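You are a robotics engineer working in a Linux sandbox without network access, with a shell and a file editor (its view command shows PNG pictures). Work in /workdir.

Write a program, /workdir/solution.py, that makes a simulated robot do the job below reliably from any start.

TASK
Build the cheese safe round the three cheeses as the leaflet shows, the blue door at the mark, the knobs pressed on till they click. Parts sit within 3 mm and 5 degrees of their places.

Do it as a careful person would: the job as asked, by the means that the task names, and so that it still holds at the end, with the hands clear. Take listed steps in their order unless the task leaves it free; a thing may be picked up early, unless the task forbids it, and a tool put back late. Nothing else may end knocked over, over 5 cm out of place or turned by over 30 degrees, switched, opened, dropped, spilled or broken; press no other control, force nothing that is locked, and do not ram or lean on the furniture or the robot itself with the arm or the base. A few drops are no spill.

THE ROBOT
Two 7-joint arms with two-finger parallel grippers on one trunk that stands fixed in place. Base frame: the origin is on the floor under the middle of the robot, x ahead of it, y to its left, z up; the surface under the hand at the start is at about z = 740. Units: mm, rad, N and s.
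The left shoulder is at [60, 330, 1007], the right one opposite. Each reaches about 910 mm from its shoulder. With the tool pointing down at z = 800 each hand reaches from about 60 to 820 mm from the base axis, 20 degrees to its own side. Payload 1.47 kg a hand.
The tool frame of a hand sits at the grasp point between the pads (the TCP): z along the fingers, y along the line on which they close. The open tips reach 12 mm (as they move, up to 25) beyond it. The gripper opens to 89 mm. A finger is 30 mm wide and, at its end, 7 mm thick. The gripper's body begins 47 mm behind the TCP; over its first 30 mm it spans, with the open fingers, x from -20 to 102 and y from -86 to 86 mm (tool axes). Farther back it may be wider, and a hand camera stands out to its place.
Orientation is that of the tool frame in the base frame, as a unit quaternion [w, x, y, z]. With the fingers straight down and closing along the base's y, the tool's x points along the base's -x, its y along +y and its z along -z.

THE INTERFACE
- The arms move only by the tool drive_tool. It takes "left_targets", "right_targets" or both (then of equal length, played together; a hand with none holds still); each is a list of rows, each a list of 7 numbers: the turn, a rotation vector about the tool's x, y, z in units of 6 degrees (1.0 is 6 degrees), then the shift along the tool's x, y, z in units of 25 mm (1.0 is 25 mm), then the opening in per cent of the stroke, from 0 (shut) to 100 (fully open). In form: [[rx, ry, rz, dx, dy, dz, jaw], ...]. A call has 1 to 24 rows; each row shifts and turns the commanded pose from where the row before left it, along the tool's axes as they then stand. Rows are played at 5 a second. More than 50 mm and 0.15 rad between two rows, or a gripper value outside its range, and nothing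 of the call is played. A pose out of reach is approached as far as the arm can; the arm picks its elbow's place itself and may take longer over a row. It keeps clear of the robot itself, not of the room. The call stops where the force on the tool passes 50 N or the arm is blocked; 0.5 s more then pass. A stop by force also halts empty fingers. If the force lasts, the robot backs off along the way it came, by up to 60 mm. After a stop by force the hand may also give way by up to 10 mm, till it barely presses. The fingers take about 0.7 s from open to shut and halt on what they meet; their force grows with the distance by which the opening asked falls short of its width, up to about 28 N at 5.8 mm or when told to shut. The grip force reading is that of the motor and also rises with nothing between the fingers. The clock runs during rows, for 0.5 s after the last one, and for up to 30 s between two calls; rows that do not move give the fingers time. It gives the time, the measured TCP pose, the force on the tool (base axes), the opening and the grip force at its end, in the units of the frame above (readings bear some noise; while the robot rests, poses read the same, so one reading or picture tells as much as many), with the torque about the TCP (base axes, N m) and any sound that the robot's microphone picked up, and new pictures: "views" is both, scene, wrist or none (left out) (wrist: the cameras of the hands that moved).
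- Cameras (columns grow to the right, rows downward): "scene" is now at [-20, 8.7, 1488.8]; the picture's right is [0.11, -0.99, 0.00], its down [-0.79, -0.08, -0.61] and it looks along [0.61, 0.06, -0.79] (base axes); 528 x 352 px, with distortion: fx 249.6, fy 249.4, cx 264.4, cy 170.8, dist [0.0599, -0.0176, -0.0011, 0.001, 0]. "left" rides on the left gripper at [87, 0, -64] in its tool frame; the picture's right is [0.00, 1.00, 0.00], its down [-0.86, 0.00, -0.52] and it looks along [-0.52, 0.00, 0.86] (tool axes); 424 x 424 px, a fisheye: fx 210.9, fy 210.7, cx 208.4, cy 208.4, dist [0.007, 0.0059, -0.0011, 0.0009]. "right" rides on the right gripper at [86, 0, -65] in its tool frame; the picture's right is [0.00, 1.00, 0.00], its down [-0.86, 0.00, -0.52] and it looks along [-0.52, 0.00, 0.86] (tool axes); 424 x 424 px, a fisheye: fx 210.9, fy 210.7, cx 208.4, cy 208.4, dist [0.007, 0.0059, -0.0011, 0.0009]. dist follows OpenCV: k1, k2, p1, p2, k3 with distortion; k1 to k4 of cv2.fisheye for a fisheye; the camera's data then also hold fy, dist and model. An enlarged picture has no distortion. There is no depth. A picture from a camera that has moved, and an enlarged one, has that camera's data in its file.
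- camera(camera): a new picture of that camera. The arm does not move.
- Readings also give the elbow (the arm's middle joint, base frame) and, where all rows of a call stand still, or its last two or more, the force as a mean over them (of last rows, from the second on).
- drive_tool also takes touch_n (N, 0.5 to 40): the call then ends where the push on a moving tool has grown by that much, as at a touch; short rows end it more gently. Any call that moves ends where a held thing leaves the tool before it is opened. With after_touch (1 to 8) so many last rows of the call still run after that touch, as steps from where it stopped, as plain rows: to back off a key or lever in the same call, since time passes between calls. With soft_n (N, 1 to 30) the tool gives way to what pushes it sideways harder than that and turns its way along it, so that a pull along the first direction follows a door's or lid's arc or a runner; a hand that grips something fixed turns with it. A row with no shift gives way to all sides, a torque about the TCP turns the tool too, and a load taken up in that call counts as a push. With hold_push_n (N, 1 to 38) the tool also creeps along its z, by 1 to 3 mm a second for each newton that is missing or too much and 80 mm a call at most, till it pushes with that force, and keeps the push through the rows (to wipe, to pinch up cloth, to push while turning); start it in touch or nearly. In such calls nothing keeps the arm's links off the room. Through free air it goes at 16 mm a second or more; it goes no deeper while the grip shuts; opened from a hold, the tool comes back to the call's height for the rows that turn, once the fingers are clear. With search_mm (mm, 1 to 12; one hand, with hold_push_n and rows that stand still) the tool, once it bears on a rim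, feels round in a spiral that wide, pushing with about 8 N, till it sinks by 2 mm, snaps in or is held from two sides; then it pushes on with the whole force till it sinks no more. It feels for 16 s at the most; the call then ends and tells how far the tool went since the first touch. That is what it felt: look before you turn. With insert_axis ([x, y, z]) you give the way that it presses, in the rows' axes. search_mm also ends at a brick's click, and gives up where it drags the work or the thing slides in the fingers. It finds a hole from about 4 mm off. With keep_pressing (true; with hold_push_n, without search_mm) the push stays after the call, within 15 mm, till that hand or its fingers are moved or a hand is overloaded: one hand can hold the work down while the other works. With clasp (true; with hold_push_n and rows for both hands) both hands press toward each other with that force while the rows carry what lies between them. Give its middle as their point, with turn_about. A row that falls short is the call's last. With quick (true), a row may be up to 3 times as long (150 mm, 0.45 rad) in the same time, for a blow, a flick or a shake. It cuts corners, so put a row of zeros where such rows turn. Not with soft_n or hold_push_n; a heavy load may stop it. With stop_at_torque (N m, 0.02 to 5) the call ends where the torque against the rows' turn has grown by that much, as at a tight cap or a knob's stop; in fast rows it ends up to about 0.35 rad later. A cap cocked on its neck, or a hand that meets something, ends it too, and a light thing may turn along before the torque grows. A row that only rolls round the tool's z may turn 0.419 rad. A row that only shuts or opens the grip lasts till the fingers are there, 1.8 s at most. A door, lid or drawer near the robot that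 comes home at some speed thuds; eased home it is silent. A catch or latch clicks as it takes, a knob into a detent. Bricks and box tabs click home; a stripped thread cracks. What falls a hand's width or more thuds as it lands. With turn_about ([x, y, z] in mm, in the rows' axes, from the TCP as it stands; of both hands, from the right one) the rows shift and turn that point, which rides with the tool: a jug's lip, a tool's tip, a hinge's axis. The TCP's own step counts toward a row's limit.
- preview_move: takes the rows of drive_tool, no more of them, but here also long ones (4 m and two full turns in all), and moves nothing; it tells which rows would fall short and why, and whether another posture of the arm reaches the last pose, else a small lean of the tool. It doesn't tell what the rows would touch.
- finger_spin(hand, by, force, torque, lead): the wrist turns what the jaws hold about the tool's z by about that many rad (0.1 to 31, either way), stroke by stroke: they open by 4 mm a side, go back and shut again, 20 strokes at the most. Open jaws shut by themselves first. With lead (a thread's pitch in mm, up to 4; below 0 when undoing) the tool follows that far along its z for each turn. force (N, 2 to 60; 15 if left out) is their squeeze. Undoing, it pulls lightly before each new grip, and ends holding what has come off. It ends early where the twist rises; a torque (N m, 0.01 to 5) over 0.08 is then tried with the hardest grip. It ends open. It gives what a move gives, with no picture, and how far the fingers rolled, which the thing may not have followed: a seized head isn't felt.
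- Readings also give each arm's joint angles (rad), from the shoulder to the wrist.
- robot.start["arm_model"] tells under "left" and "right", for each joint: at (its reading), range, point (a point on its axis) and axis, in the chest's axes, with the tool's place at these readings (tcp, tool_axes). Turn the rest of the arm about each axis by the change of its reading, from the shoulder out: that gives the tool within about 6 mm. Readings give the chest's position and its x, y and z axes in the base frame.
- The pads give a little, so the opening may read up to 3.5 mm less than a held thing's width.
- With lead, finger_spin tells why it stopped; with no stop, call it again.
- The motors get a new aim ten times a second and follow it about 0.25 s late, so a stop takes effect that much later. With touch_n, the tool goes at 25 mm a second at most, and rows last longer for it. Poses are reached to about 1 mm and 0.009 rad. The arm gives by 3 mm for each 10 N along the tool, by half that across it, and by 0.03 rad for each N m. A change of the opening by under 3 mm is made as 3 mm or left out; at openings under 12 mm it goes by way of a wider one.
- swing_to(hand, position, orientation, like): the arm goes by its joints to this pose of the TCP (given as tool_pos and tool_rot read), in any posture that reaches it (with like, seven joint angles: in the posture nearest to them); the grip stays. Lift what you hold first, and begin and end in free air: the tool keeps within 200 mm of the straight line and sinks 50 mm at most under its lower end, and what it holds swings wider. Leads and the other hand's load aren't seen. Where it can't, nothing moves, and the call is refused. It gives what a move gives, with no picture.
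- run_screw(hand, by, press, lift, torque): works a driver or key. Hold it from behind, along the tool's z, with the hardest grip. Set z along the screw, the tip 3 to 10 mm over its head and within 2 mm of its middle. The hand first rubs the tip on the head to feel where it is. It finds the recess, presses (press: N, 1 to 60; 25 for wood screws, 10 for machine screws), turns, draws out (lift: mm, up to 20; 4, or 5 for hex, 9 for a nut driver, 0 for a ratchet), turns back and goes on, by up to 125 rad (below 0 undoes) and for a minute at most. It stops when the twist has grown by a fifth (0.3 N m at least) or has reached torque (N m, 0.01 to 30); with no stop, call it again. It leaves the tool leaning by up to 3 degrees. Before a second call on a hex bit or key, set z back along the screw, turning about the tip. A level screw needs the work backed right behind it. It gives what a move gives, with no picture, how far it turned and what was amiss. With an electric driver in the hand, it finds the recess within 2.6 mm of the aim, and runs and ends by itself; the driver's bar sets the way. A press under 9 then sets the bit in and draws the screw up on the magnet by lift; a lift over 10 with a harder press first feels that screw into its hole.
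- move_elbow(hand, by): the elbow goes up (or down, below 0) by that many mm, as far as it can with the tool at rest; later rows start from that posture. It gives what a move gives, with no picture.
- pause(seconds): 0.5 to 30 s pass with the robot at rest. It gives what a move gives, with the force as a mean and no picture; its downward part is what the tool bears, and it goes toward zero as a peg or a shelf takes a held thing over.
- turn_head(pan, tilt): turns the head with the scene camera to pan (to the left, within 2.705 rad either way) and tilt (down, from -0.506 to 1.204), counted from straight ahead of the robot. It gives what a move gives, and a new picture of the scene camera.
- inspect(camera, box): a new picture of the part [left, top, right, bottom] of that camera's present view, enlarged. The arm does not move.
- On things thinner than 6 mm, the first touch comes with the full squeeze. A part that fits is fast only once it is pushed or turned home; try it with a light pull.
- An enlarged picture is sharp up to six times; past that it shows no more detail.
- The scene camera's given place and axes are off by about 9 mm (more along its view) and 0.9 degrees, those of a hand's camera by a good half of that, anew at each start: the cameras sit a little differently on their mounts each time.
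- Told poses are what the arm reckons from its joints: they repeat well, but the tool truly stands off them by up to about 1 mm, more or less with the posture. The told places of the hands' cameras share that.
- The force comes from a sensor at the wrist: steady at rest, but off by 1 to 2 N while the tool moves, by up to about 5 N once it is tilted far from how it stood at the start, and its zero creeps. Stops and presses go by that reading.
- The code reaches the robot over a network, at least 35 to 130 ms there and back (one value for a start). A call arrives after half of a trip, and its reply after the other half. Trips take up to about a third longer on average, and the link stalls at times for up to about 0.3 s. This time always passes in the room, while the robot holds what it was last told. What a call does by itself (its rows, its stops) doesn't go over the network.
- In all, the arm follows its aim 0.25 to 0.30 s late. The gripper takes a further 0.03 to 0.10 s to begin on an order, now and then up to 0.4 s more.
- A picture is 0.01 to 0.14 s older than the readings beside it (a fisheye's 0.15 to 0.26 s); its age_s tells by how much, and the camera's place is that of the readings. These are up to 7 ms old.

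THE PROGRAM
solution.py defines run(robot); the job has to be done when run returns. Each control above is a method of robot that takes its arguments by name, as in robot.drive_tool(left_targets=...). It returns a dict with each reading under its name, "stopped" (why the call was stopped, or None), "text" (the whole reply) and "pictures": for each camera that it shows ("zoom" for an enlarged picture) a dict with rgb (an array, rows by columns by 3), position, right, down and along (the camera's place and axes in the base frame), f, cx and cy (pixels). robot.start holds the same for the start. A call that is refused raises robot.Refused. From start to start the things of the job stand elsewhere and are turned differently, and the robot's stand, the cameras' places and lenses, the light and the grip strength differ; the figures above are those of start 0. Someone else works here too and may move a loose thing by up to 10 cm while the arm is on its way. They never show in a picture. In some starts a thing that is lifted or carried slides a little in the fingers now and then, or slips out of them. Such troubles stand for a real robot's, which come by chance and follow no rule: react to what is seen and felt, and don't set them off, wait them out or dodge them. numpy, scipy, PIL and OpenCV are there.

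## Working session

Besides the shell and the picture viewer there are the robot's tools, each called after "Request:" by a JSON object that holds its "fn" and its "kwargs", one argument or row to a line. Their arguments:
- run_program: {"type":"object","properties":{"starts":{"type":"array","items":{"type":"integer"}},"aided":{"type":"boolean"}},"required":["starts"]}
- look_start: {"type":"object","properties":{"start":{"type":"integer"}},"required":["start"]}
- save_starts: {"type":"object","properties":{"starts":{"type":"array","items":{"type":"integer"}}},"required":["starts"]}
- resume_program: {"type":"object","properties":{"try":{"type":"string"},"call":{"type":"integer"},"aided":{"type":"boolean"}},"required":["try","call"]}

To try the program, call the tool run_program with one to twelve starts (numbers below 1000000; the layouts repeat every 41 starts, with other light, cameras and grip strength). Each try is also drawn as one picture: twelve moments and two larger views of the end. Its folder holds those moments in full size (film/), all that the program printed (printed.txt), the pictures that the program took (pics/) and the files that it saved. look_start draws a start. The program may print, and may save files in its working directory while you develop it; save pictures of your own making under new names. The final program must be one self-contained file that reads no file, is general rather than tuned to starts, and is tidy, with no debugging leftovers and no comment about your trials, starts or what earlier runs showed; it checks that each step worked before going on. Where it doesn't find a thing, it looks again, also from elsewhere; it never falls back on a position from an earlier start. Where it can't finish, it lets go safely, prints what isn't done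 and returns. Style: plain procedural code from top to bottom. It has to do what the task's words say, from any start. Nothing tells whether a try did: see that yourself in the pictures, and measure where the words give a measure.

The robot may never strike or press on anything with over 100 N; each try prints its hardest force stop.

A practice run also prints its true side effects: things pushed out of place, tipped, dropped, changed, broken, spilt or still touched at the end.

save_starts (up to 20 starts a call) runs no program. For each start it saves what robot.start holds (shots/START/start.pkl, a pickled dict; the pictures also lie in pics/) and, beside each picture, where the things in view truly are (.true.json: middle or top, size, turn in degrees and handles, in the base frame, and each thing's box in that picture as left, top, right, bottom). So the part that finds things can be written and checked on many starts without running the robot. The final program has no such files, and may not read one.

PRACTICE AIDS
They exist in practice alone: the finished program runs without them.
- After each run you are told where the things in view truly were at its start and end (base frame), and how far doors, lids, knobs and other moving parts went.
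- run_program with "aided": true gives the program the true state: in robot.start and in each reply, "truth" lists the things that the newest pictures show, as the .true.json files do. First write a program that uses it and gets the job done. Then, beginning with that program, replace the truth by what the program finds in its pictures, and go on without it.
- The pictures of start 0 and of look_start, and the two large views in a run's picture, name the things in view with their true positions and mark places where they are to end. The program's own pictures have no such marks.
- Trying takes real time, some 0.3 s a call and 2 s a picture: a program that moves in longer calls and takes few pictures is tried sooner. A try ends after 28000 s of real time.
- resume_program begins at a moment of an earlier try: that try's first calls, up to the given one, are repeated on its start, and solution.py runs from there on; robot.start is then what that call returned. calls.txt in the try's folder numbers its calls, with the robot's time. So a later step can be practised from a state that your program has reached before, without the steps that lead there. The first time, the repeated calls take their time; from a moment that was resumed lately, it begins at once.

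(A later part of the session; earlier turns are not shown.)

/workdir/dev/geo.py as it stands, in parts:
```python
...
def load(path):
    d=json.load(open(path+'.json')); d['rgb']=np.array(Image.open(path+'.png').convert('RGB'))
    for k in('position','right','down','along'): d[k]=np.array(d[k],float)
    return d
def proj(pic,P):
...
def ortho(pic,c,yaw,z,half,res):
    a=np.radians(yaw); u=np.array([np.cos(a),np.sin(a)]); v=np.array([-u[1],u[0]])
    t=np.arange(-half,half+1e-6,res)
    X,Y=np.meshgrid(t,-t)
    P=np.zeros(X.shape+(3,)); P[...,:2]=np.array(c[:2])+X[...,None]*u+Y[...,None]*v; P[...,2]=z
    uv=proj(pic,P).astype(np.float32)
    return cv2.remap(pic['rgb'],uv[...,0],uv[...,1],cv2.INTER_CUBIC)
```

```bash
cd /workdir
cat > dev/a.py <<'EOF'
import pickle, numpy as np, cv2, sys
sys.path.insert(0,'dev')
from geo import *
def mosaic(pics,z,res=2.5):
    X,Y=np.meshgrid(np.arange(1050,200,-res),np.arange(750,-750,-res),indexing='ij')
    P=np.stack([X,Y,np.full_like(X,z)],-1); out=np.zeros(X.shape+(3,),np.uint8)
    for p in pics:
        uv=proj(p,P).astype(np.float32); h,w=p['rgb'].shape[:2]
        ok=(uv[...,0]>1)&(uv[...,1]>1)&(uv[...,0]<w-2)&(uv[...,1]<h-2)
        out[ok]=cv2.remap(p['rgb'],uv[...,0],uv[...,1],cv2.INTER_LINEAR)[ok]
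    for sy in(330,-330): cv2.circle(out,(int((750-sy)/res),int((1050-60)/res)),int(590/res),(255,0,0),1)
    return out
ims=[mosaic(pickle.load(open(f'runs/009_start{s}/survey.pkl','rb')),745) for s in range(12)]
Image.fromarray(np.vstack([np.hstack(ims[i:i+3]) for i in range(0,12,3)])).save('dev/m.png')
EOF
python3 dev/a.py
```

```text
(no output)
```

View /workdir/dev/m.png

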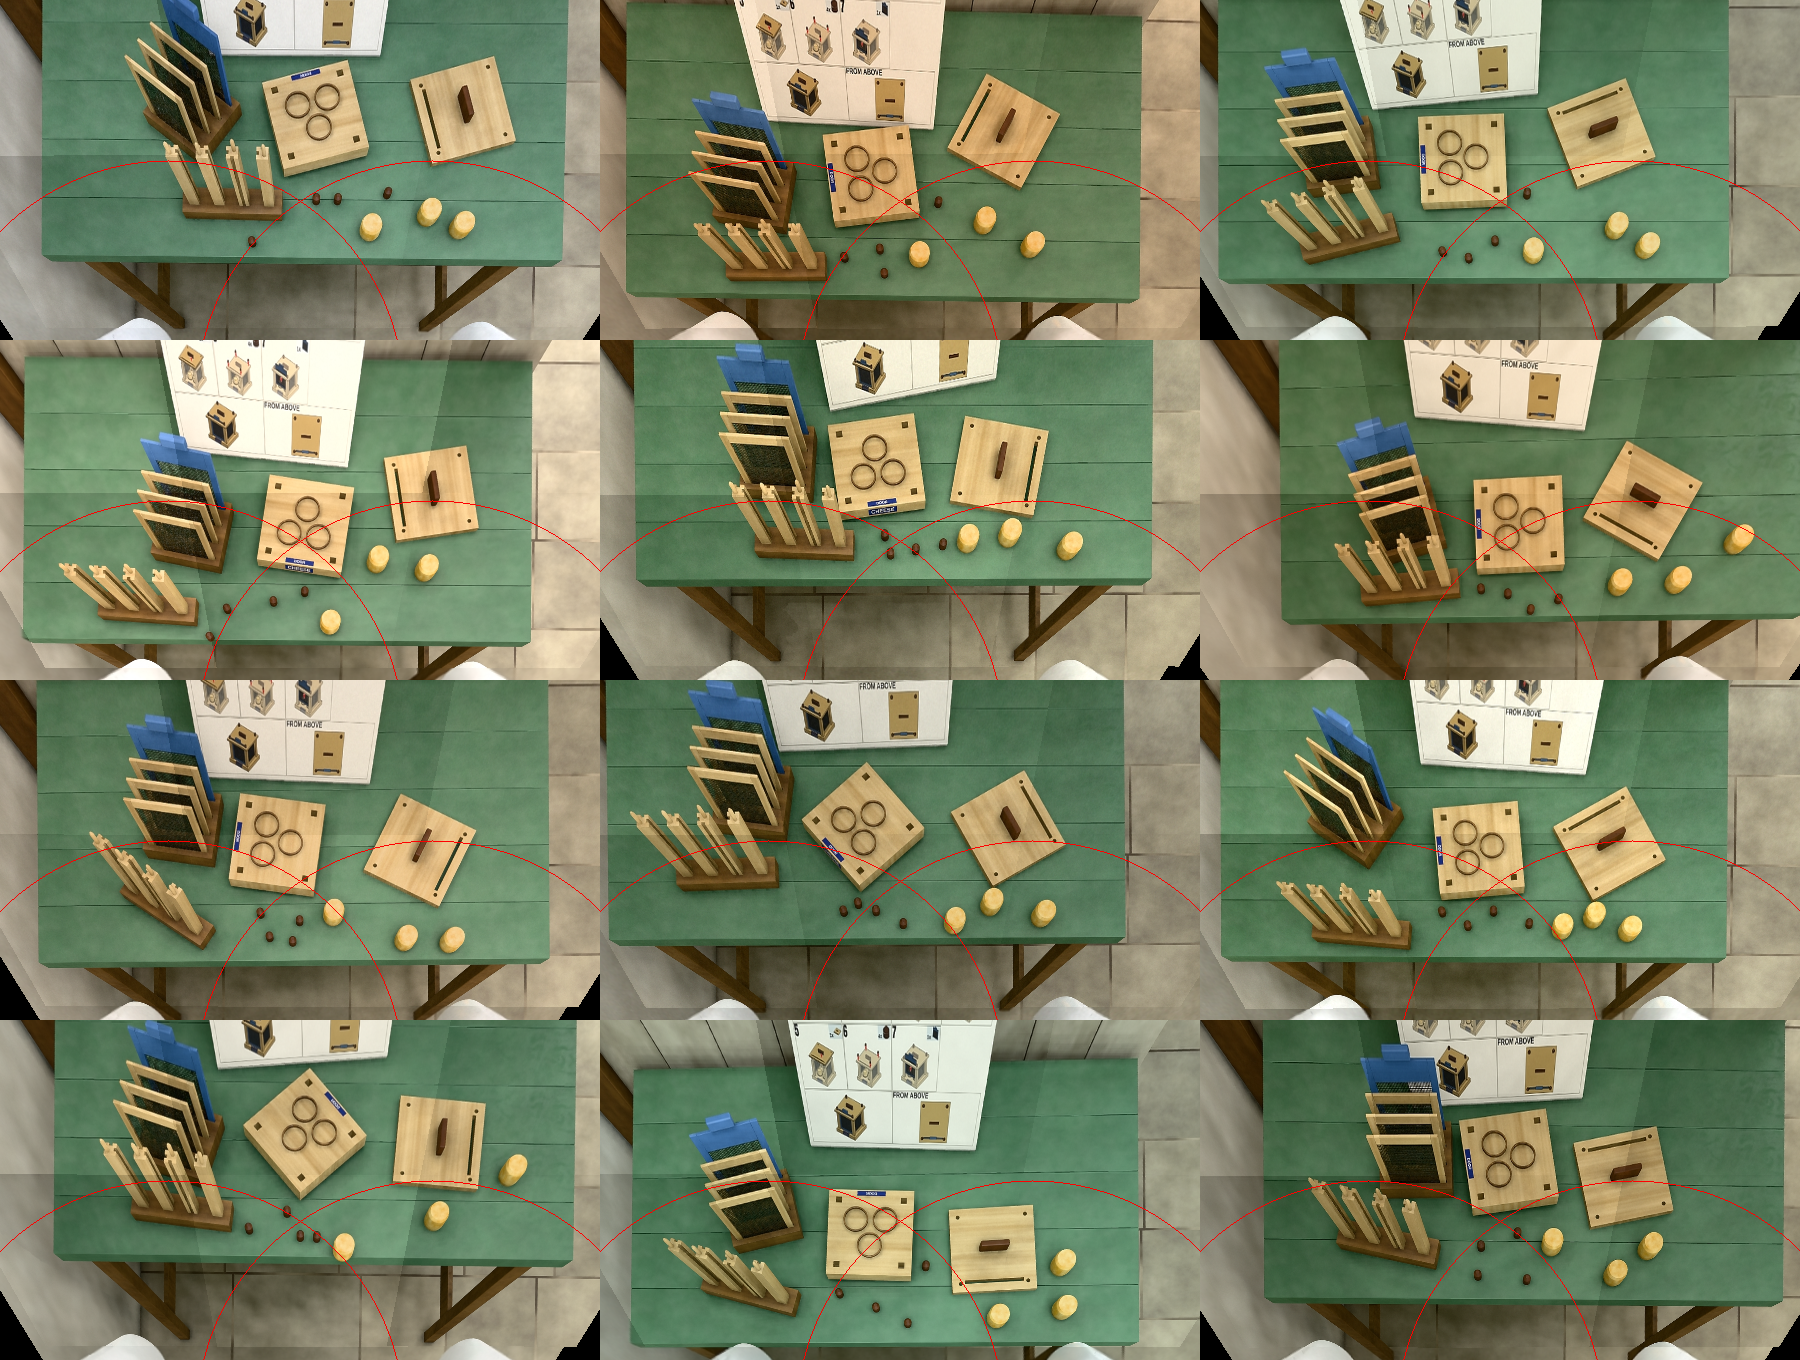

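```bash
cd /workdir; cat > dev/a.py <<'EOF'
import pickle, numpy as np, cv2, sys
sys.path.insert(0,'dev')
from geo import *
p=load('runs/003_start0/pics/022_zoom'); q=load('runs/003_start0/pics/023_zoom'); print(p['position'],p['f'],p['cx'],p['cy'])
a=ortho(p,(521,156),0,894,20,0.05); b=ortho(q,(522,216),0,894,20,0.05)
Image.fromarray(np.hstack([a,b])).save('dev/m.png')
# colour statistics
for s in range(12):
    pics=pickle.load(open(f'runs/009_start{s}/survey.pkl','rb'))
    T=json.load(open(f'shots/{s}/pics/000_scene.true.json'))['things']
    out=[]
    for pic in pics[1:]:
        im=pic['rgb'].astype(float)+4
        g=(im[...,1]>1.15*im[...,0])&(im[...,1]>1.1*im[...,2])
        out.append(np.median(im[g],0).astype(int).tolist() if g.sum()>500 else None)
    print(s,out)
EOF
python3 dev/a.py
```

```text
[ 491.4  185.6 1149.3] 1004.3 340.3 214.0
0 [[93, 131, 104], [85, 122, 96], [96, 133, 108], [88, 125, 100], [106, 145, 119], [110, 150, 124]]
1 [[93, 118, 79], [88, 113, 75], [94, 118, 81], [87, 111, 74], [97, 121, 84], [106, 130, 92]]
2 [[82, 120, 86], [80, 117, 85], [96, 136, 104], [83, 121, 87], [105, 147, 112], [109, 151, 116]]
3 [[122, 157, 118], [110, 144, 108], [102, 132, 100], [112, 145, 109], [114, 146, 113], [125, 159, 125]]
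4 [[94, 130, 93], [87, 122, 87], [104, 140, 105], [85, 121, 85], [108, 145, 109], [114, 151, 114]]
5 [[90, 116, 76], [90, 117, 78], [96, 124, 88], [75, 100, 62], [90, 115, 78], [106, 135, 97]]
6 [[91, 123, 89], [86, 118, 87], [105, 138, 105], [93, 124, 92], [110, 143, 110], [117, 151, 116]]
7 [[81, 115, 83], [79, 113, 83], [83, 117, 88], [83, 117, 86], [87, 121, 91], [91, 125, 96]]
8 [[96, 135, 96], [86, 124, 88], [92, 130, 96], [83, 120, 84], [93, 130, 96], [107, 147, 111]]
9 [[83, 119, 88], [83, 119, 89], [92, 128, 99], [71, 106, 77], [103, 141, 110], [103, 141, 110]]
10 [[85, 128, 95], [78, 121, 89], [92, 135, 104], [83, 124, 93], [98, 142, 111], [102, 148, 115]]
11 [[70, 103, 71], [70, 103, 71], [74, 106, 76], [65, 97, 67], [84, 118, 88], [87, 121, 91]]
```

View /workdir/dev/m.png

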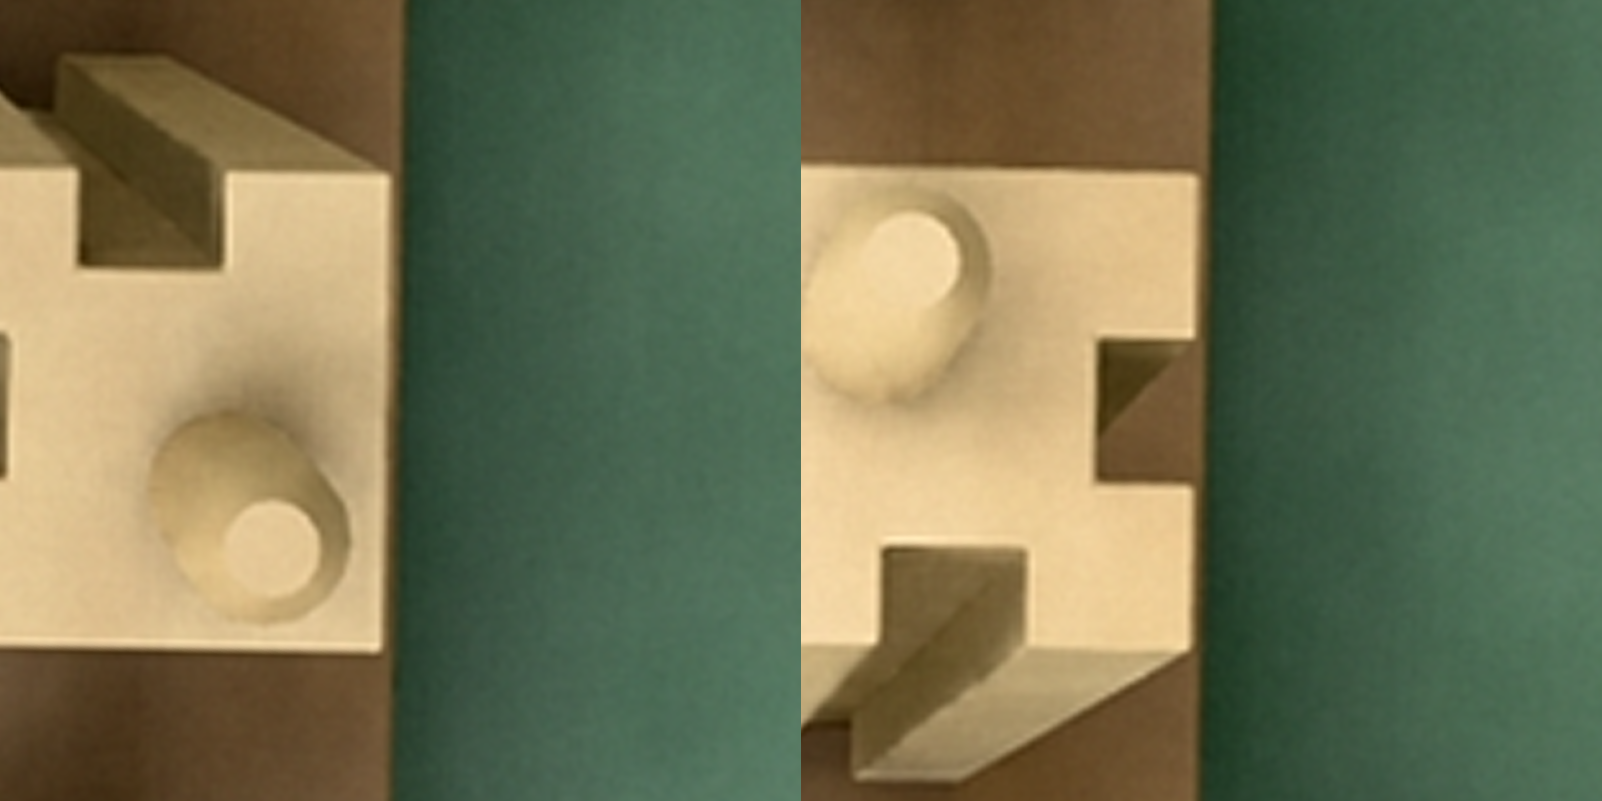

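```bash
mkdir -p /workdir/src; cd /workdir
cat > src/a_head.py <<'EOF'
"""Build the cheese safe: base, cheeses, posts, gauze panels, roof, knobs, door.

Lengths are in mm and angles in degrees; poses are 4 x 4 matrices in the base frame of the robot.
"""
import itertools

import cv2
import numpy as np
from scipy.optimize import least_squares
from scipy.spatial.transform import Rotation

TABLE = 740.0
SHOULDER = {"left": np.array([60.0, 330.0, 1007.0]), "right": np.array([60.0, -330.0, 1007.0])}
UPPER_ARM, FOREARM, WRIST_OFFSET, HAND_LENGTH = 297.7, 351.2, 76.0, 246.7
STROKE = 88.9

link = {}     # the robot, its newest readings and the cameras' lenses
aim = {}      # commanded pose of each hand
jaw = {}      # commanded opening of each hand
mount = {}    # measured error of each camera's place, as a twist
things = {}   # name -> pose of everything on the table


class Trouble(Exception):
    """A step did not work and cannot be repaired."""


# ---------------------------------------------------------------- geometry

def twist(values):
    """Pose from a shift and a rotation vector."""
    pose = np.eye(4)
    pose[:3, 3] = values[:3]
    pose[:3, :3] = cv2.Rodrigues(np.radians(np.array(values[3:], float)))[0]
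    return pose


def untwist(pose):
    return np.r_[pose[:3, 3], np.degrees(Rotation.from_matrix(pose[:3, :3]).as_rotvec())]


def frame(x=0.0, y=0.0, z=0.0, yaw=0.0):
    return twist([x, y, z, 0, 0, yaw])


def pitch(angle):
    return twist([0, 0, 0, 0, angle, 0])


def inv(pose):
    return np.linalg.inv(pose)


def apply(pose, points):
    return np.asarray(points, float) @ pose[:3, :3].T + pose[:3, 3]


def yaw_of(pose):
    return np.degrees(np.arctan2(pose[1, 0], pose[0, 0]))


def wrap(angle):
    return (angle + 180.0) % 360.0 - 180.0


def raised(pose, height):
    return frame(z=height) @ pose


def upright(pose, z):
    return frame(pose[0, 3], pose[1, 3], z, yaw_of(pose))


def apart(one, other):
    return float(np.linalg.norm(one[:2, 3] - other[:2, 3]))


def between(start, end, share):
    return start @ twist(untwist(inv(start) @ end) * share)


def ramp(value, zero, one):
    return np.clip((value - zero) / (one - zero), 0.0, 1.0)


def grip(x=0.0, y=0.0, z=0.0, yaw=0.0, tilt=0.0):
    """Tool pointing down with its camera on the side `yaw`; a positive tilt lifts the camera."""
    return frame(x, y, z, yaw) @ pitch(-tilt) @ np.diag([1.0, -1.0, -1.0, 1.0])


def box(x0, x1, y0, y1, z0, z1):
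    return np.array([[x0, y0, z0], [x1, y1, z1]], float)


def polygon(corners, z):
    points = [(x, y, z) for x, y in corners]
    return list(zip(points, points[1:] + points[:1]))


def rectangle(x, y, half_x, half_y, z):
    return polygon([(x + half_x * a, y + half_y * b) for a, b in ((-1, -1), (1, -1), (1, 1), (-1, 1))], z)


def circle(x, y, radius, z, count=16):
    turns = np.arange(count) * 2 * np.pi / count
    return np.c_[x + radius * np.cos(turns), y + radius * np.sin(turns), np.full(count, float(z))]


def hoop(x, y, radius, z, count=16):
    return polygon(circle(x, y, radius, z, count)[:, :2], z)


def lattice(xs, ys, zs):
    return np.array(list(itertools.product(xs, ys, zs)), float)


def skin(solids, gap):
    """Points spread over the faces of boxes."""
    points = []
    for solid in solids:
        grid = lattice(*[np.linspace(a, b, int(np.ceil((b - a) / gap)) + 1) for a, b in solid.T])
        points.append(grid[((grid == solid[0]) | (grid == solid[1])).any(1)])
    return np.vstack(points)


def distance_to(points, solids):
    """Signed distance of each point from the nearest of the (pose, box) solids."""
    nearest = np.full(np.shape(points)[:-1], 1000.0)
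    for pose, solid in solids:
        out = np.abs(apply(inv(pose), points) - solid.mean(0)) - (solid[1] - solid[0]) / 2
        nearest = np.minimum(nearest, np.linalg.norm(np.maximum(out, 0), axis=-1) + np.minimum(out.max(-1), 0))
    return nearest


EOF
cat > src/b_kit.py <<'EOF'
# ---------------------------------------------------------------- the kit
# Each shape has its origin under its middle (a post: at its shoulder). The door side is -y.

BASE_TOP, POST_TOP, PIN_TOP, TENON = 30.0, 130.0, 151.0, 16.0
HALF_PANEL, PANEL_TOP, DOOR_FRAME, DOOR_TOP, HALF_BLOCK = 72.4, 128.0, 146.0, 166.0, 25.0
ROOF_TOP, HANDLE_TOP, CHEESE_TOP, KNOB_TOP = 10.0, 34.0, 36.0, 21.0
RINGS = [(0.0, 31.5), (-36.4, -31.5), (36.4, -31.5)]
CORNERS = [(-80, -80, 0), (80, -80, 90), (80, 80, 180), (-80, 80, -90)]
PIN = (-4.0, -4.0)
POST_OUTLINE = [(-12, -12), (12, -12), (12, -3.6), (7, -3.6), (7, 3.6), (12, 3.6), (12, 12),
                (3.6, 12), (3.6, 7), (-3.6, 7), (-3.6, 12), (-12, 12)]
POSTS_IN_RACK = [frame(x, 0, 24) for x in (-90, -30, 30, 90)]
PANELS_IN_RACK = [frame(0, y, 6) for y in (-63, -21, 21, 63)]

SOLIDS = {
    "base": [box(-105, 105, -105, 105, 0, BASE_TOP)],
    "cheese": [box(-25, 25, -10, 10, 0, CHEESE_TOP), box(-10, 10, -25, 25, 0, CHEESE_TOP),
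               box(-19, 19, -19, 19, 0, CHEESE_TOP)],
    "post": [box(-12, 12, -12, 12, 0, POST_TOP), box(-8, 0, -8, 0, POST_TOP, PIN_TOP), box(-7, 7, -7, 7, -TENON, 0)],
    "panel": [box(-HALF_PANEL, HALF_PANEL, -3, 3, 0, PANEL_TOP)],
    "door": [box(-HALF_PANEL, HALF_PANEL, -3, 3, 0, DOOR_FRAME),
             box(-HALF_BLOCK, HALF_BLOCK, -7, 7, DOOR_FRAME, DOOR_TOP)],
    "roof": [box(-105, 105, -105, 105, 0, ROOF_TOP), box(-35, 35, -6, 6, ROOF_TOP, HANDLE_TOP)],
    "knob": [box(-9, 9, -9, 9, 0, KNOB_TOP)],
    "post rack": [box(-125, 125, -25, 25, 0, 24)],
    "panel rack": [box(-90, 90, -85, 85, 0, 24)],
    "leaflet": [box(-215, 215, 0, 130, 0, 100), box(-215, 215, 20, 130, 100, 200), box(-215, 215, 40, 130, 200, 310)],
}

EDGES = {
    "base": rectangle(0, 0, 105, 105, BASE_TOP) + rectangle(0, -97, 35, 5.5, BASE_TOP)
    + [edge for x, y, _ in CORNERS for edge in rectangle(x, y, 7.6, 7.6, BASE_TOP)],
    "post": polygon(POST_OUTLINE, POST_TOP),
    "panel": rectangle(0, 0, HALF_PANEL, 3, PANEL_TOP),
    "door": rectangle(0, 0, HALF_PANEL, 3, DOOR_FRAME) + rectangle(0, 0, HALF_BLOCK, 7, DOOR_TOP),
    "roof": rectangle(0, 0, 105, 105, ROOF_TOP) + rectangle(0, -80, 73.5, 4, ROOF_TOP)
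    + [edge for x, y, _ in CORNERS for edge in hoop(1.05 * x, 1.05 * y, 4.6, ROOF_TOP, 12)],
    "post rack": rectangle(0, 0, 125, 25, 24),
    "panel rack": rectangle(0, 0, 90, 85, 24),
}

ROUND = {"cheese": [(22, 0), (25, 3), (25, 33), (22, 36)], "knob": [(9.5, 0), (9.5, 16), (5, 21)]}

SPAN = np.linspace(-95, 95, 7)
PATCHES = {
    "base": [("wood", 1.0, skin([box(-100, 100, -100, 100, BASE_TOP, BASE_TOP)], 50)),
             ("wood", -0.5, np.array([corner for corner, _ in rectangle(0, 0, 130, 130, 15)]
                                     + list(circle(0, 0, 130, 15, 4)))),
             ("blue", 0.7, lattice([-29, -24, 24, 29], [-97], [BASE_TOP])),
             ("wood", -0.7, np.vstack([circle(x, y, 29, BASE_TOP + 3, 8) for x, y in RINGS]))],
    "roof": [("wood", 1.0, np.vstack([lattice(SPAN, [-97, -60, 60, 97], [ROOF_TOP]),
                                      lattice([-97, 97], [-30, 0, 30], [ROOF_TOP])])),
             ("wood", -0.5, np.vstack([lattice([-115, 115], SPAN, [ROOF_TOP]), lattice(SPAN, [-120, 120], [ROOF_TOP])])),
             ("dark", 0.7, lattice([-28, -14, 0, 14, 28], [0], [16, 28])),
             ("wood", -0.5, lattice(np.linspace(-65, 65, 7), [-80], [ROOF_TOP]))],
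    "cheese": [("yellow", 1.0, np.vstack([circle(0, 0, 20, 4, 8), circle(0, 0, 20, 33, 8), circle(0, 0, 8, 33, 3)])),
               ("yellow", -1.0, circle(0, 0, 46, 18))],
    "knob": [("dark", 1.0, np.vstack([circle(0, 0, 6, 3, 6), circle(0, 0, 6, 16, 6)])),
             ("dark", -1.5, circle(0, 0, 23, 10)), ("green", 0.5, circle(0, 0, 23, 10))],
    "post": [("wood", 1.0, lattice([-7, 7], [-7, 7], [30, 80, 128]))],
    "panel": [("wood", 1.0, np.vstack([lattice(np.linspace(-68, 68, 7), [0], [124]), lattice([-67, 67], [0], [60, 90])]))],
    "door": [("blue", 1.0, np.vstack([lattice(np.linspace(-68, 68, 7), [0], [140]), lattice([-18, 0, 18], [0], [160])]))],
    "post rack": [("dark", 1.0, lattice(np.linspace(-120, 120, 9), [-19, 19], [24])),
                  ("dark", -0.5, np.vstack([lattice([-60, 0, 60], [-55, 55], [12]), lattice([-145, 145], [0], [12])]))],
    "panel rack": [("dark", 1.0, skin([box(-84, 84, -79, 79, 24, 24)], 42)),
                   ("dark", -0.5, lattice([-115, 115], [-60, 0, 60], [12]))],
    "leaflet": [("white", 1.0, lattice(np.linspace(-200, 200, 11), [8], [12])),
                ("white", 0.5, lattice([-200, 0, 200], [30], [100])),
                ("white", -1.0, np.vstack([lattice(np.linspace(-200, 200, 9), [-12], [0]),
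                                           lattice([-222, 222], [8], [12])]))],
}


def kind_of(name):
    return name.rstrip(" 0123456789")


def solids_of(names):
    return [(things[name], solid) for name in names for solid in SOLIDS[kind_of(name)]]


def all_but(*names):
    return solids_of([name for name in things if name not in names])


def finger_reach(opening):
    """How far the finger tips stand beyond the tool point."""
    return np.sqrt(55.0 ** 2 - (opening / 2 - 8.6) ** 2) - 30.0


def hand_solids(opening):
    half, tip = opening / 2, finger_reach(opening)
    solids = [box(-30, 30, -53, 53, -150, -49), box(-52, -30, -20, 20, -120, -70), box(-45, 45, -45, 45, -280, -140)]
    for y0, y1, z0, z1, x in ((half, half + 7, tip - 10, tip, 15), (half, half + 11, tip - 46, tip - 10, 15),
                              (half / 2 + 3, half + 22, tip - 56, tip - 46, 14),
                              (half / 2 + 3, half + 38, tip - 64, tip - 56, 10),
                              (half / 2 + 3, 60 + 0.31 * opening, tip - 90, tip - 64, 10)):
        solids += [box(-x, x, y0, y1, z0, z1), box(-x, x, -y1, -y0, z0, z1)]
    return solids


CAMERA_SOLIDS = [box(72, 103, -12, 12, -90, -50), box(30, 75, -6, 6, -125, -80)]


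EOF
cat > src/c_vision.py <<'EOF'
# ---------------------------------------------------------------- seeing

def picture(raw, camera):
    told = np.eye(4)
    told[:3] = np.array([raw["right"], raw["down"], raw["along"], raw["position"]], float).T
    told[:3, :3] = Rotation.from_matrix(told[:3, :3]).as_matrix()
    hidden_by = []
    if camera in SHOULDER:
        hidden_by = [(tool(camera), solid + [[-0.5], [0.5]]) for solid in hand_solids(opening(camera))]
    tone = np.log(cv2.GaussianBlur(np.asarray(raw["rgb"], np.float32), (0, 0), 0.7) + 8.0)
    return dict(raw, camera=camera, told=told, tone=tone, hidden_by=hidden_by, tool=tool(camera) if hidden_by else None)


def eye_of(pic):
    return pic["told"] @ twist(mount[pic["camera"]])


def project(lens, eye, points):
    local = apply(inv(eye), points)
    k = lens.get("dist")
    if lens.get("model") == "fisheye":
        radius = np.hypot(local[..., 0], local[..., 1]) + 1e-9
        angle = np.arctan2(radius, local[..., 2])
        flat = local[..., :2] * (angle * np.polyval([k[3], k[2], k[1], k[0], 1], angle ** 2) / radius)[..., None]
    else:
        flat = local[..., :2] / np.maximum(local[..., 2:], 1e-3)
        if k is not None:
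            square = np.minimum((flat ** 2).sum(-1, keepdims=True), 3.0)
            flat = flat * np.polyval([k[4], k[1], k[0], 1], square)
    return flat * [lens["f"], lens.get("fy", lens["f"])] + [lens["cx"] - 0.5, lens["cy"] - 0.5]


def in_picture(pic, pixels, border=2):
    rows, columns = pic["tone"].shape[:2]
    return ((pixels > border) & (pixels < [columns - 1 - border, rows - 1 - border])).all(-1)


def sample(image, pixels):
    pixels = pixels.astype(np.float32)
    return cv2.remap(image, pixels[..., 0], pixels[..., 1], cv2.INTER_LINEAR, borderMode=cv2.BORDER_REPLICATE)


def hidden(points, eye, solids):
    """Which points lie behind one of the solids."""
    result = np.zeros(len(points), bool)
    for pose, solid in solids:
        back = inv(pose)
        start = apply(back, points)
        way = apply(back, eye[:3, 3]) - start + 1e-9
        low, high = (solid[0] + 0.1 - start) / way, (solid[1] - 0.1 - start) / way
        result |= np.maximum(np.minimum(low, high).max(1), 0) < np.minimum(np.maximum(low, high).min(1), 1)
    return result


def colours(pic):
    """Maps from 0 to 1 of the kit's colours, judged against the green of the table."""
    if "colours" not in pic:
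        tone = pic["tone"]
        green = (tone[..., 1] - tone[..., 0] > 0.13) & (tone[..., 1] - tone[..., 2] > 0.1) & (tone[..., 1] > 3.8)
        if green.mean() > 0.02:
            link["green", pic["camera"]] = np.median(tone[green], 0)
        tone = tone - link.get(("green", pic["camera"]), np.log([98.0, 133.0, 100.0]))
        red, blue, light = tone[..., 0] - tone[..., 1], tone[..., 2] - tone[..., 1], tone[..., 1]
        warm = ramp(red, 0.2, 0.34) * ramp(red - blue, 0.25, 0.4)
        wood = warm * ramp(light, -0.25, -0.05) * ramp(red, 0.8, 0.65)
        maps = {"green": ramp(red, 0.25, 0.12) * ramp(blue, 0.3, 0.18) * ramp(light, -1.1, -0.8),
                "wood": wood, "dark": (warm - wood) * ramp(red, 0.4, 0.55),
                "yellow": warm * ramp(blue, -0.15, -0.27) * ramp(light, -0.1, 0.1) * ramp(red, 0.7, 0.6),
                "blue": ramp(blue - red, 0.25, 0.45) * ramp(blue, 0.25, 0.4),
                "white": ramp(red, 0.12, 0.22) * ramp(blue, 0.08, 0.18) * ramp(light, 0.0, 0.2)}
        pic["colours"] = {name: image.astype(np.float32) for name, image in maps.items()}
    return pic["colours"]


def plan_view(pics, colour, xs, ys, z):
    """One colour as seen on a level plane; later pictures cover earlier ones."""
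    points = np.stack(np.meshgrid(xs, ys, [z], indexing="ij"), -1)[:, :, 0]
    layer = np.zeros(points.shape[:2], np.float32)
    for pic in pics:
        pixels = project(pic, eye_of(pic), points)
        layer = np.where(in_picture(pic, pixels), sample(colours(pic)[colour], pixels), layer)
    return layer


def spot(pics, patches, area, yaws=(0.0,), count=1, gap=3.0, z=TABLE):
    """The best places (score, pose) within an area for a pattern of coloured patches."""
    pad = int(max(np.abs(points[:, :2]).sum(1).max() for _, _, points in patches) / gap) + 2
    xs, ys = (np.arange(low - pad * gap, high + (pad + 1) * gap, gap) for low, high in (area[:2], area[2:]))
    rows, columns = len(xs) - 2 * pad, len(ys) - 2 * pad
    layers = {key: plan_view(pics, key[0], xs, ys, z + key[1])
              for key in {(colour, height) for colour, _, points in patches for height in points[:, 2]}}
    best, best_yaw = np.full((rows, columns), -9.0), np.zeros((rows, columns))
    for yaw in yaws:
        score = np.zeros((rows, columns), np.float32)
        for colour, weight, points in patches:
            cells = np.rint(apply(frame(yaw=yaw), points)[:, :2] / gap).astype(int) + pad
            for (i, j), height in zip(cells, points[:, 2]):
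                score += layers[colour, height][i:i + rows, j:j + columns] * np.float32(weight / len(points))
        score = cv2.GaussianBlur(score, (0, 0), 0.7)
        best_yaw[score > best] = yaw
        best = np.maximum(best, score)
    best /= sum(weight for _, weight, _ in patches if weight > 0)
    size = 1.5 * min(np.linalg.norm(points[:, :2], axis=1).max() for _, _, points in patches) + 8
    found = []
    for _ in range(count):
        i, j = np.unravel_index(best.argmax(), best.shape)
        found.append((float(best[i, j]), frame(xs[i + pad], ys[j + pad], z, best_yaw[i, j])))
        best[np.hypot(*np.ogrid[-i:rows - i, -j:columns - j]) * gap < size] = -9.0
    return found


def outline(pic, kind, pose, edges, others):
    """Visible points along the edges of a shape, in its own axes, each with its edge's direction."""
    eye = eye_of(pic)
    if edges is None:
        rim = np.vstack([circle(0, 0, radius, z, 48) for radius, z in ROUND[kind]])
        rim = rim[cv2.convexHull(project(pic, eye, apply(pose, rim)).astype(np.float32), returnPoints=False)[:, 0]]
        edges, own = list(zip(rim, np.roll(rim, 1, 0))), []
    else:
        own = [(pose, solid) for solid in SOLIDS[kind]]
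    edges = np.array(edges, float)
    lengths = np.linalg.norm(edges[:, 1] - edges[:, 0], axis=1)
    counts = np.clip(lengths / 1.2, 1, 10 + lengths / 8).astype(int)
    which = np.repeat(np.arange(len(edges)), counts)
    share = np.concatenate([(np.arange(count) + 1.0) / (count + 1) for count in counts])
    way = (edges[:, 1] - edges[:, 0])[which]
    points = edges[which, 0] + share[:, None] * way
    world = apply(pose, points)
    seen = in_picture(pic, project(pic, eye, world), 4) & ~hidden(world, eye, own + others + pic["hidden_by"])
    return points[seen], (way / lengths[which, None])[seen]


def edge_profiles(pic, pose, points, ways, reach):
    """Pixels and normals of edge points, and the contrast at each half pixel along the normals."""
    eye = eye_of(pic)
    pixels = project(pic, eye, apply(pose, points))
    along = project(pic, eye, apply(pose, points + 0.1 * ways)) - pixels
    along /= np.linalg.norm(along, axis=1, keepdims=True) + 1e-12
    normals = along[:, ::-1] * [1, -1]
    line = pixels[:, None] + np.arange(-2 * reach - 1, 2 * reach + 2)[None, :, None] * normals[:, None] / 2
    tone = sum(sample(pic["tone"], line + side * along[:, None]) for side in (-1.5, 0, 1.5)) / 3
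    return pixels, normals, np.linalg.norm(tone[:, 2:] - tone[:, :-2], axis=2)


def sensitivity(pic, pose, points, normals):
    """How far each edge point moves across its edge, in pixels, per mm or degree of the shape."""
    eye = eye_of(pic)
    pixels = project(pic, eye, apply(pose, points))
    return np.stack([((project(pic, eye, apply(pose @ twist(step), points)) - pixels) * normals).sum(1) / 0.01
                     for step in 0.01 * np.eye(6)], 1)


def edge_matches(pic, pose, points, ways, reach=3):
    """Edge points with the pixel and normal of the edge found next to each."""
    pixels, normals, contrast = edge_profiles(pic, pose, points, ways, reach)
    peak = (contrast[:, 1:-1] >= contrast[:, :-2]) & (contrast[:, 1:-1] > contrast[:, 2:])
    nearness = np.exp(-(np.arange(1 - 2 * reach, 2 * reach) / (1.5 * reach)) ** 2)
    strength = contrast[:, 1:-1] * peak
    index, rows = (np.sqrt(strength) * nearness).argmax(1), np.arange(len(points))
    before, middle, after = (contrast[rows, index + shift] for shift in range(3))
    offset = (index + 1 - 2 * reach + 0.5 * (before - after) / np.minimum(before - 2 * middle + after, -1e-6)) / 2
    good = strength[rows, index] > 0.025
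    return points[good], (pixels + offset[:, None] * normals)[good], normals[good]


def fit(pics, kind, pose, span, slack=None, edges=None, others=(), pivot=np.eye(4)):
    """Lay a shape's edges on the pictures. It is searched within `span` (a twist about `pivot`), then eased
    in within `slack`. Gives the pose and the share of its visible edges that was found."""
    edges = EDGES.get(kind) if edges is None else edges
    span = np.array(span, float)
    free = np.flatnonzero(span)
    slack = span if slack is None else np.array(slack, float)

    def views(at):
        shapes = [(pic, *outline(pic, kind, at @ inv(pivot), edges, list(others))) for pic in pics]
        return [(pic, apply(inv(pivot), points), ways @ pivot[:3, :3]) for pic, points, ways in shapes if len(points)]

    pose = pose @ pivot
    for scale, steps in ((1.0, 21), (0.2, 11)):
        tries = np.zeros((steps ** len(free), 6))
        tries[:, free] = list(itertools.product(*[np.linspace(-scale, scale, steps) * span[i] for i in free]))
        score = -1e-6 * np.abs(tries).sum(1)
        for pic, points, ways in views(pose):
            moves = sensitivity(pic, pose, points, edge_profiles(pic, pose, points, ways, 1)[1])
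            far = np.abs(moves) @ span * scale
            reach = int(min(far.max(), 150)) + 3
            contrast = edge_profiles(pic, pose, points, ways, reach)[2]
            width = max(0.7, np.median(far) / (steps - 1))
            contrast = cv2.dilate(contrast / (contrast + 0.1), np.ones((1, 2 * int(width) + 1), np.uint8))
            contrast = cv2.GaussianBlur(contrast, (0, 0), width, sigmaY=0.01)
            for row, move in zip(contrast, moves):
                score += row[np.clip(np.rint(2 * (tries @ move + reach)).astype(int), 0, len(row) - 1)]
        pose = pose @ twist(tries[score.argmax()])
    start, share = pose, 0.0
    for reach in (4, 3, 2, 2):
        rows, misses, total = [np.zeros((0, 6))], [np.zeros(0)], 0
        for pic, points, ways in views(pose):
            total += len(points)
            points, pixels, normals = edge_matches(pic, pose, points, ways, reach)
            rows.append(sensitivity(pic, pose, points, normals))
            misses.append(((pixels - project(pic, eye_of(pic), apply(pose, points))) * normals).sum(1))
        rows, misses = np.vstack(rows) * slack, np.concatenate(misses)
        if len(misses) < 12:
            return pose @ inv(pivot), 0.0
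        moved, step = untwist(inv(start) @ pose) / np.maximum(slack, 1e-3) * (slack > 0), np.zeros(6)
        for _ in range(6):
            weights = 1 / (1 + ((misses - rows @ step) / (0.2 * reach)) ** 2) ** 2
            step = np.linalg.solve((rows.T * weights) @ rows + np.eye(6), (rows.T * weights) @ misses - moved)
        pose = pose @ twist(step * slack)
        share = np.count_nonzero(np.abs(misses - rows @ step) < 1.0) / total
    return pose @ inv(pivot), share


EOF
cat > dev/off.py <<'EOF'
# offline loader
import sys, pickle, json, time, glob
from PIL import Image
for f in sorted(glob.glob('/workdir/src/[a-y]_*.py')): exec(compile(open(f).read(),f,'exec'))
np.set_printoptions(precision=2,suppress=True,linewidth=200)
for c in('scene','left','right'): mount[c]=np.zeros(6)
def loadpic(path):
    d=json.load(open(path+'.json')); d['rgb']=np.array(Image.open(path+'.png').convert('RGB')); return d
def truth(s): return json.load(open(f'/workdir/shots/{s}/pics/000_scene.true.json'))['things']
def draw(pic,items,k=2):
    im=cv2.resize(np.asarray(pic['rgb']),None,fx=k,fy=k,interpolation=cv2.INTER_CUBIC)
    for kind,pose,edges in items:
        pts,_=outline(pic,kind,pose,EDGES.get(kind) if edges is None else edges,[])
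        if len(pts):
            for u in project(pic,eye_of(pic),apply(pose,pts)): cv2.circle(im,tuple(np.rint(((u+.5)*k-.5)*16).astype(int).tolist()),14,(255,0,255),-1,cv2.LINE_AA,4)
    return im
def save(ims,cols,name='/workdir/dev/m.png'):
    h=max(i.shape[0] for i in ims); w=max(i.shape[1] for i in ims); rows=(len(ims)+cols-1)//cols
    M=np.zeros((rows*h,cols*w,3),np.uint8)
    for k,i in enumerate(ims): M[(k//cols)*h:(k//cols)*h+i.shape[0],(k%cols)*w:(k%cols)*w+i.shape[1]]=i
    Image.fromarray(M).save(name)
EOF
cat > dev/a.py <<'EOF'
exec(open('/workdir/dev/off.py').read())
AREA=(250,900,-650,620)
def rack(kind,slots,kinds):
    return PATCHES[kind]+[(c,w/ len(slots)*2,apply(T,p)) for T,k in zip(slots,kinds) for c,w,p in PATCHES[k]]
for s in range(12):
    pics=[picture(p,'scene') for p in pickle.load(open(f'runs/009_start{s}/survey.pkl','rb'))]
    T=truth(s); t0=time.time()
    tr=lambda n:[frame(*x['centre'][:2],740,x['yaw']) for x in T if n in x['name']]
    out=f'{s}'
    def rep(name,found,trs):
        o=' | '+name
        for sc,P in found:
            if trs:
                t=min(trs,key=lambda t:apart(t,P)); d=P[:2,3]-t[:2,3]
                o+=f' {sc:.2f}({d[0]:.0f},{d[1]:.0f}'+(f',{wrap(yaw_of(P)-yaw_of(t)):.0f})' if len(found)==1 else ')')
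            else: o+=f' {sc:.2f}({P[0,3]:.0f},{P[1,3]:.0f},{yaw_of(P):.0f})'
        return o
    Y=np.arange(0,360,4)
    out+=rep('base',spot(pics,PATCHES['base'],AREA,Y,gap=4),tr('base'))
    out+=rep('roof',spot(pics,PATCHES['roof'],AREA,Y,gap=4),tr('roof'))
    out+=rep('ch',spot(pics,PATCHES['cheese'],AREA,count=4),tr('round'))
    out+=rep('kn',spot(pics,PATCHES['knob'],AREA,count=5),tr('knob'))
    p=tr('grooved'); c=between(p[0],p[1],1.5)
    out+=rep('pr',spot(pics,rack('post rack',POSTS_IN_RACK,['post']*4),AREA,np.arange(-180,0,3),gap=4),[c])
    p=tr('gauze'); c=between(p[0],p[1],1.5)
    out+=rep('nr',spot(pics,rack('panel rack',PANELS_IN_RACK,['panel']*3+['door']),AREA,Y,gap=4),[c])
    out+=rep('lf',spot(pics,PATCHES['leaflet'],(600,1050,-300,400),np.arange(-130,-50,3),gap=4),None)
    print(out,f'{time.time()-t0:.1f}s')
EOF
python3 dev/a.py
```

```text
0 | base 0.61(16,-26,-1) | roof 0.91(15,-31,-0) | ch 0.41(3,-26) 0.41(8,-20) 0.38(3,-22) 0.16(-28,-35) | kn 0.89(11,-22) 0.89(12,-24) 0.89(26,-148) 0.89(12,-19) 0.64(18,72) | pr 0.84(0,-20,-2) | nr 0.72(11,-25,-1) | lf 0.93(908,16,-91) 1.6s
1 | base 0.68(15,13,0) | roof 0.94(7,15,-1) | ch 0.50(6,15) 0.44(1,24) 0.41(12,18) 0.23(-27,12) | kn 0.90(16,15) 0.90(12,16) 0.90(12,16) 0.89(129,-131) 0.61(13,72) | pr 0.79(16,13,-1) | nr 0.78(17,11,-1) | lf 0.97(736,128,-94) 1.5s
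2 | base 0.64(2,-4,-2) | roof 0.91(4,-2,1) | ch 0.30(-2,0) 0.30(17,-7) 0.26(-5,10) 0.20(-13,20) | kn 0.88(6,-5) 0.87(7,-3) 0.87(6,-2) 0.85(123,-83) 0.51(-111,-317) | pr 0.80(-3,-13,1) | nr 0.72(-2,-11,2) | lf 0.97(792,112,-85) 1.5s
3 | base 0.56(43,282,174) | roof 0.91(-5,-9,-1) | ch 0.43(-6,-10) 0.42(-9,-8) 0.38(-1,-8) 0.15(-34,-29) | kn 0.89(1,-16) 0.88(0,-13) 0.87(24,-91) 0.85(3,-16) 0.54(63,251) | pr 0.78(-1,-18,1) | nr 0.71(-6,-20,-3) | lf 0.93(756,88,-100) 1.5s
4 | base 0.59(8,-2,2) | roof 0.92(8,-4,-2) | ch 0.41(5,-1) 0.40(-10,5) 0.40(6,-3) 0.23(-33,3) | kn 0.90(7,-3) 0.89(6,-5) 0.88(5,-3) 0.88(17,-72) 0.58(3,85) | pr 0.82(-7,-4,-1) | nr 0.72(1,-4,2) | lf 0.98(912,-28,-82) 1.6s
5 | base 0.63(15,-16,2) | roof 0.93(19,-23,-0) | ch 0.67(13,-20) 0.57(23,-30) 0.57(18,-22) 0.21(-10,-9) | kn 0.90(12,-14) 0.90(13,-17) 0.90(13,-18) 0.89(37,-87) 0.62(45,52) | pr 0.81(8,-10,2) | nr 0.77(5,-13,-1) | lf 0.99(840,4,-97) 1.5s
6 | base 0.64(-3,-3,0) | roof 0.91(3,1,-2) | ch 0.34(-8,-1) 0.30(-7,8) 0.28(-9,21) 0.19(12,-12) | kn 0.88(0,-2) 0.88(0,-3) 0.87(1,-1) 0.86(-51,16) 0.53(49,332) | pr 0.79(-4,-5,1) | nr 0.74(-5,-4,-1) | lf 0.92(800,36,-97) 1.6s
7 | base 0.64(7,12,-1) | roof 0.91(8,11,-1) | ch 0.67(6,12) 0.57(10,12) 0.53(4,11) 0.24(-26,-3) | kn 0.89(8,11) 0.89(8,11) 0.88(6,11) 0.88(-25,-58) 0.53(126,191) | pr 0.82(5,13,4) | nr 0.75(2,11,1) | lf 0.99(880,96,-91) 1.5s
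8 | base 0.57(6,-6,-1) | roof 0.89(5,0,1) | ch 0.65(10,2) 0.60(2,4) 0.55(9,6) 0.15(-26,-13) | kn 0.88(10,-5) 0.88(7,-3) 0.88(-23,-90) 0.88(8,-2) 0.59(-26,85) | pr 0.80(8,-7,2) | nr 0.74(1,-14,0) | lf 0.96(824,-8,-94) 1.6s
9 | base 0.61(17,-7,-1) | roof 0.93(9,-11,1) | ch 0.66(6,-9) 0.59(7,-10) 0.42(10,-6) 0.32(-26,9) | kn 0.89(14,-5) 0.88(15,37) 0.88(14,-5) 0.88(12,-5) 0.59(68,49) | pr 0.86(11,-4,3) | nr 0.72(18,-3,-4) | lf 1.00(936,-4,-85) 1.5s
10 | base 0.58(-14,-20,0) | roof 0.91(-7,-18,-1) | ch 0.51(-4,-17) 0.49(-7,-13) 0.47(-3,-17) 0.14(-43,-11) | kn 0.89(-5,-20) 0.89(-9,-23) 0.89(-4,-21) 0.88(137,-66) 0.56(3,307) | pr 0.76(-14,-27,0) | nr 0.70(-17,-28,1) | lf 0.93(728,20,-94) 1.5s
11 | base 0.70(7,12,-1) | roof 0.92(5,12,-2) | ch 0.72(4,12) 0.70(-1,11) 0.67(5,13) 0.22(19,330) | kn 0.91(6,14) 0.90(5,13) 0.90(38,-78) 0.89(8,15) 0.56(8,129) | pr 0.81(11,18,0) | nr 0.78(9,16,1) | lf 0.86(844,12,-91) 1.4s
```

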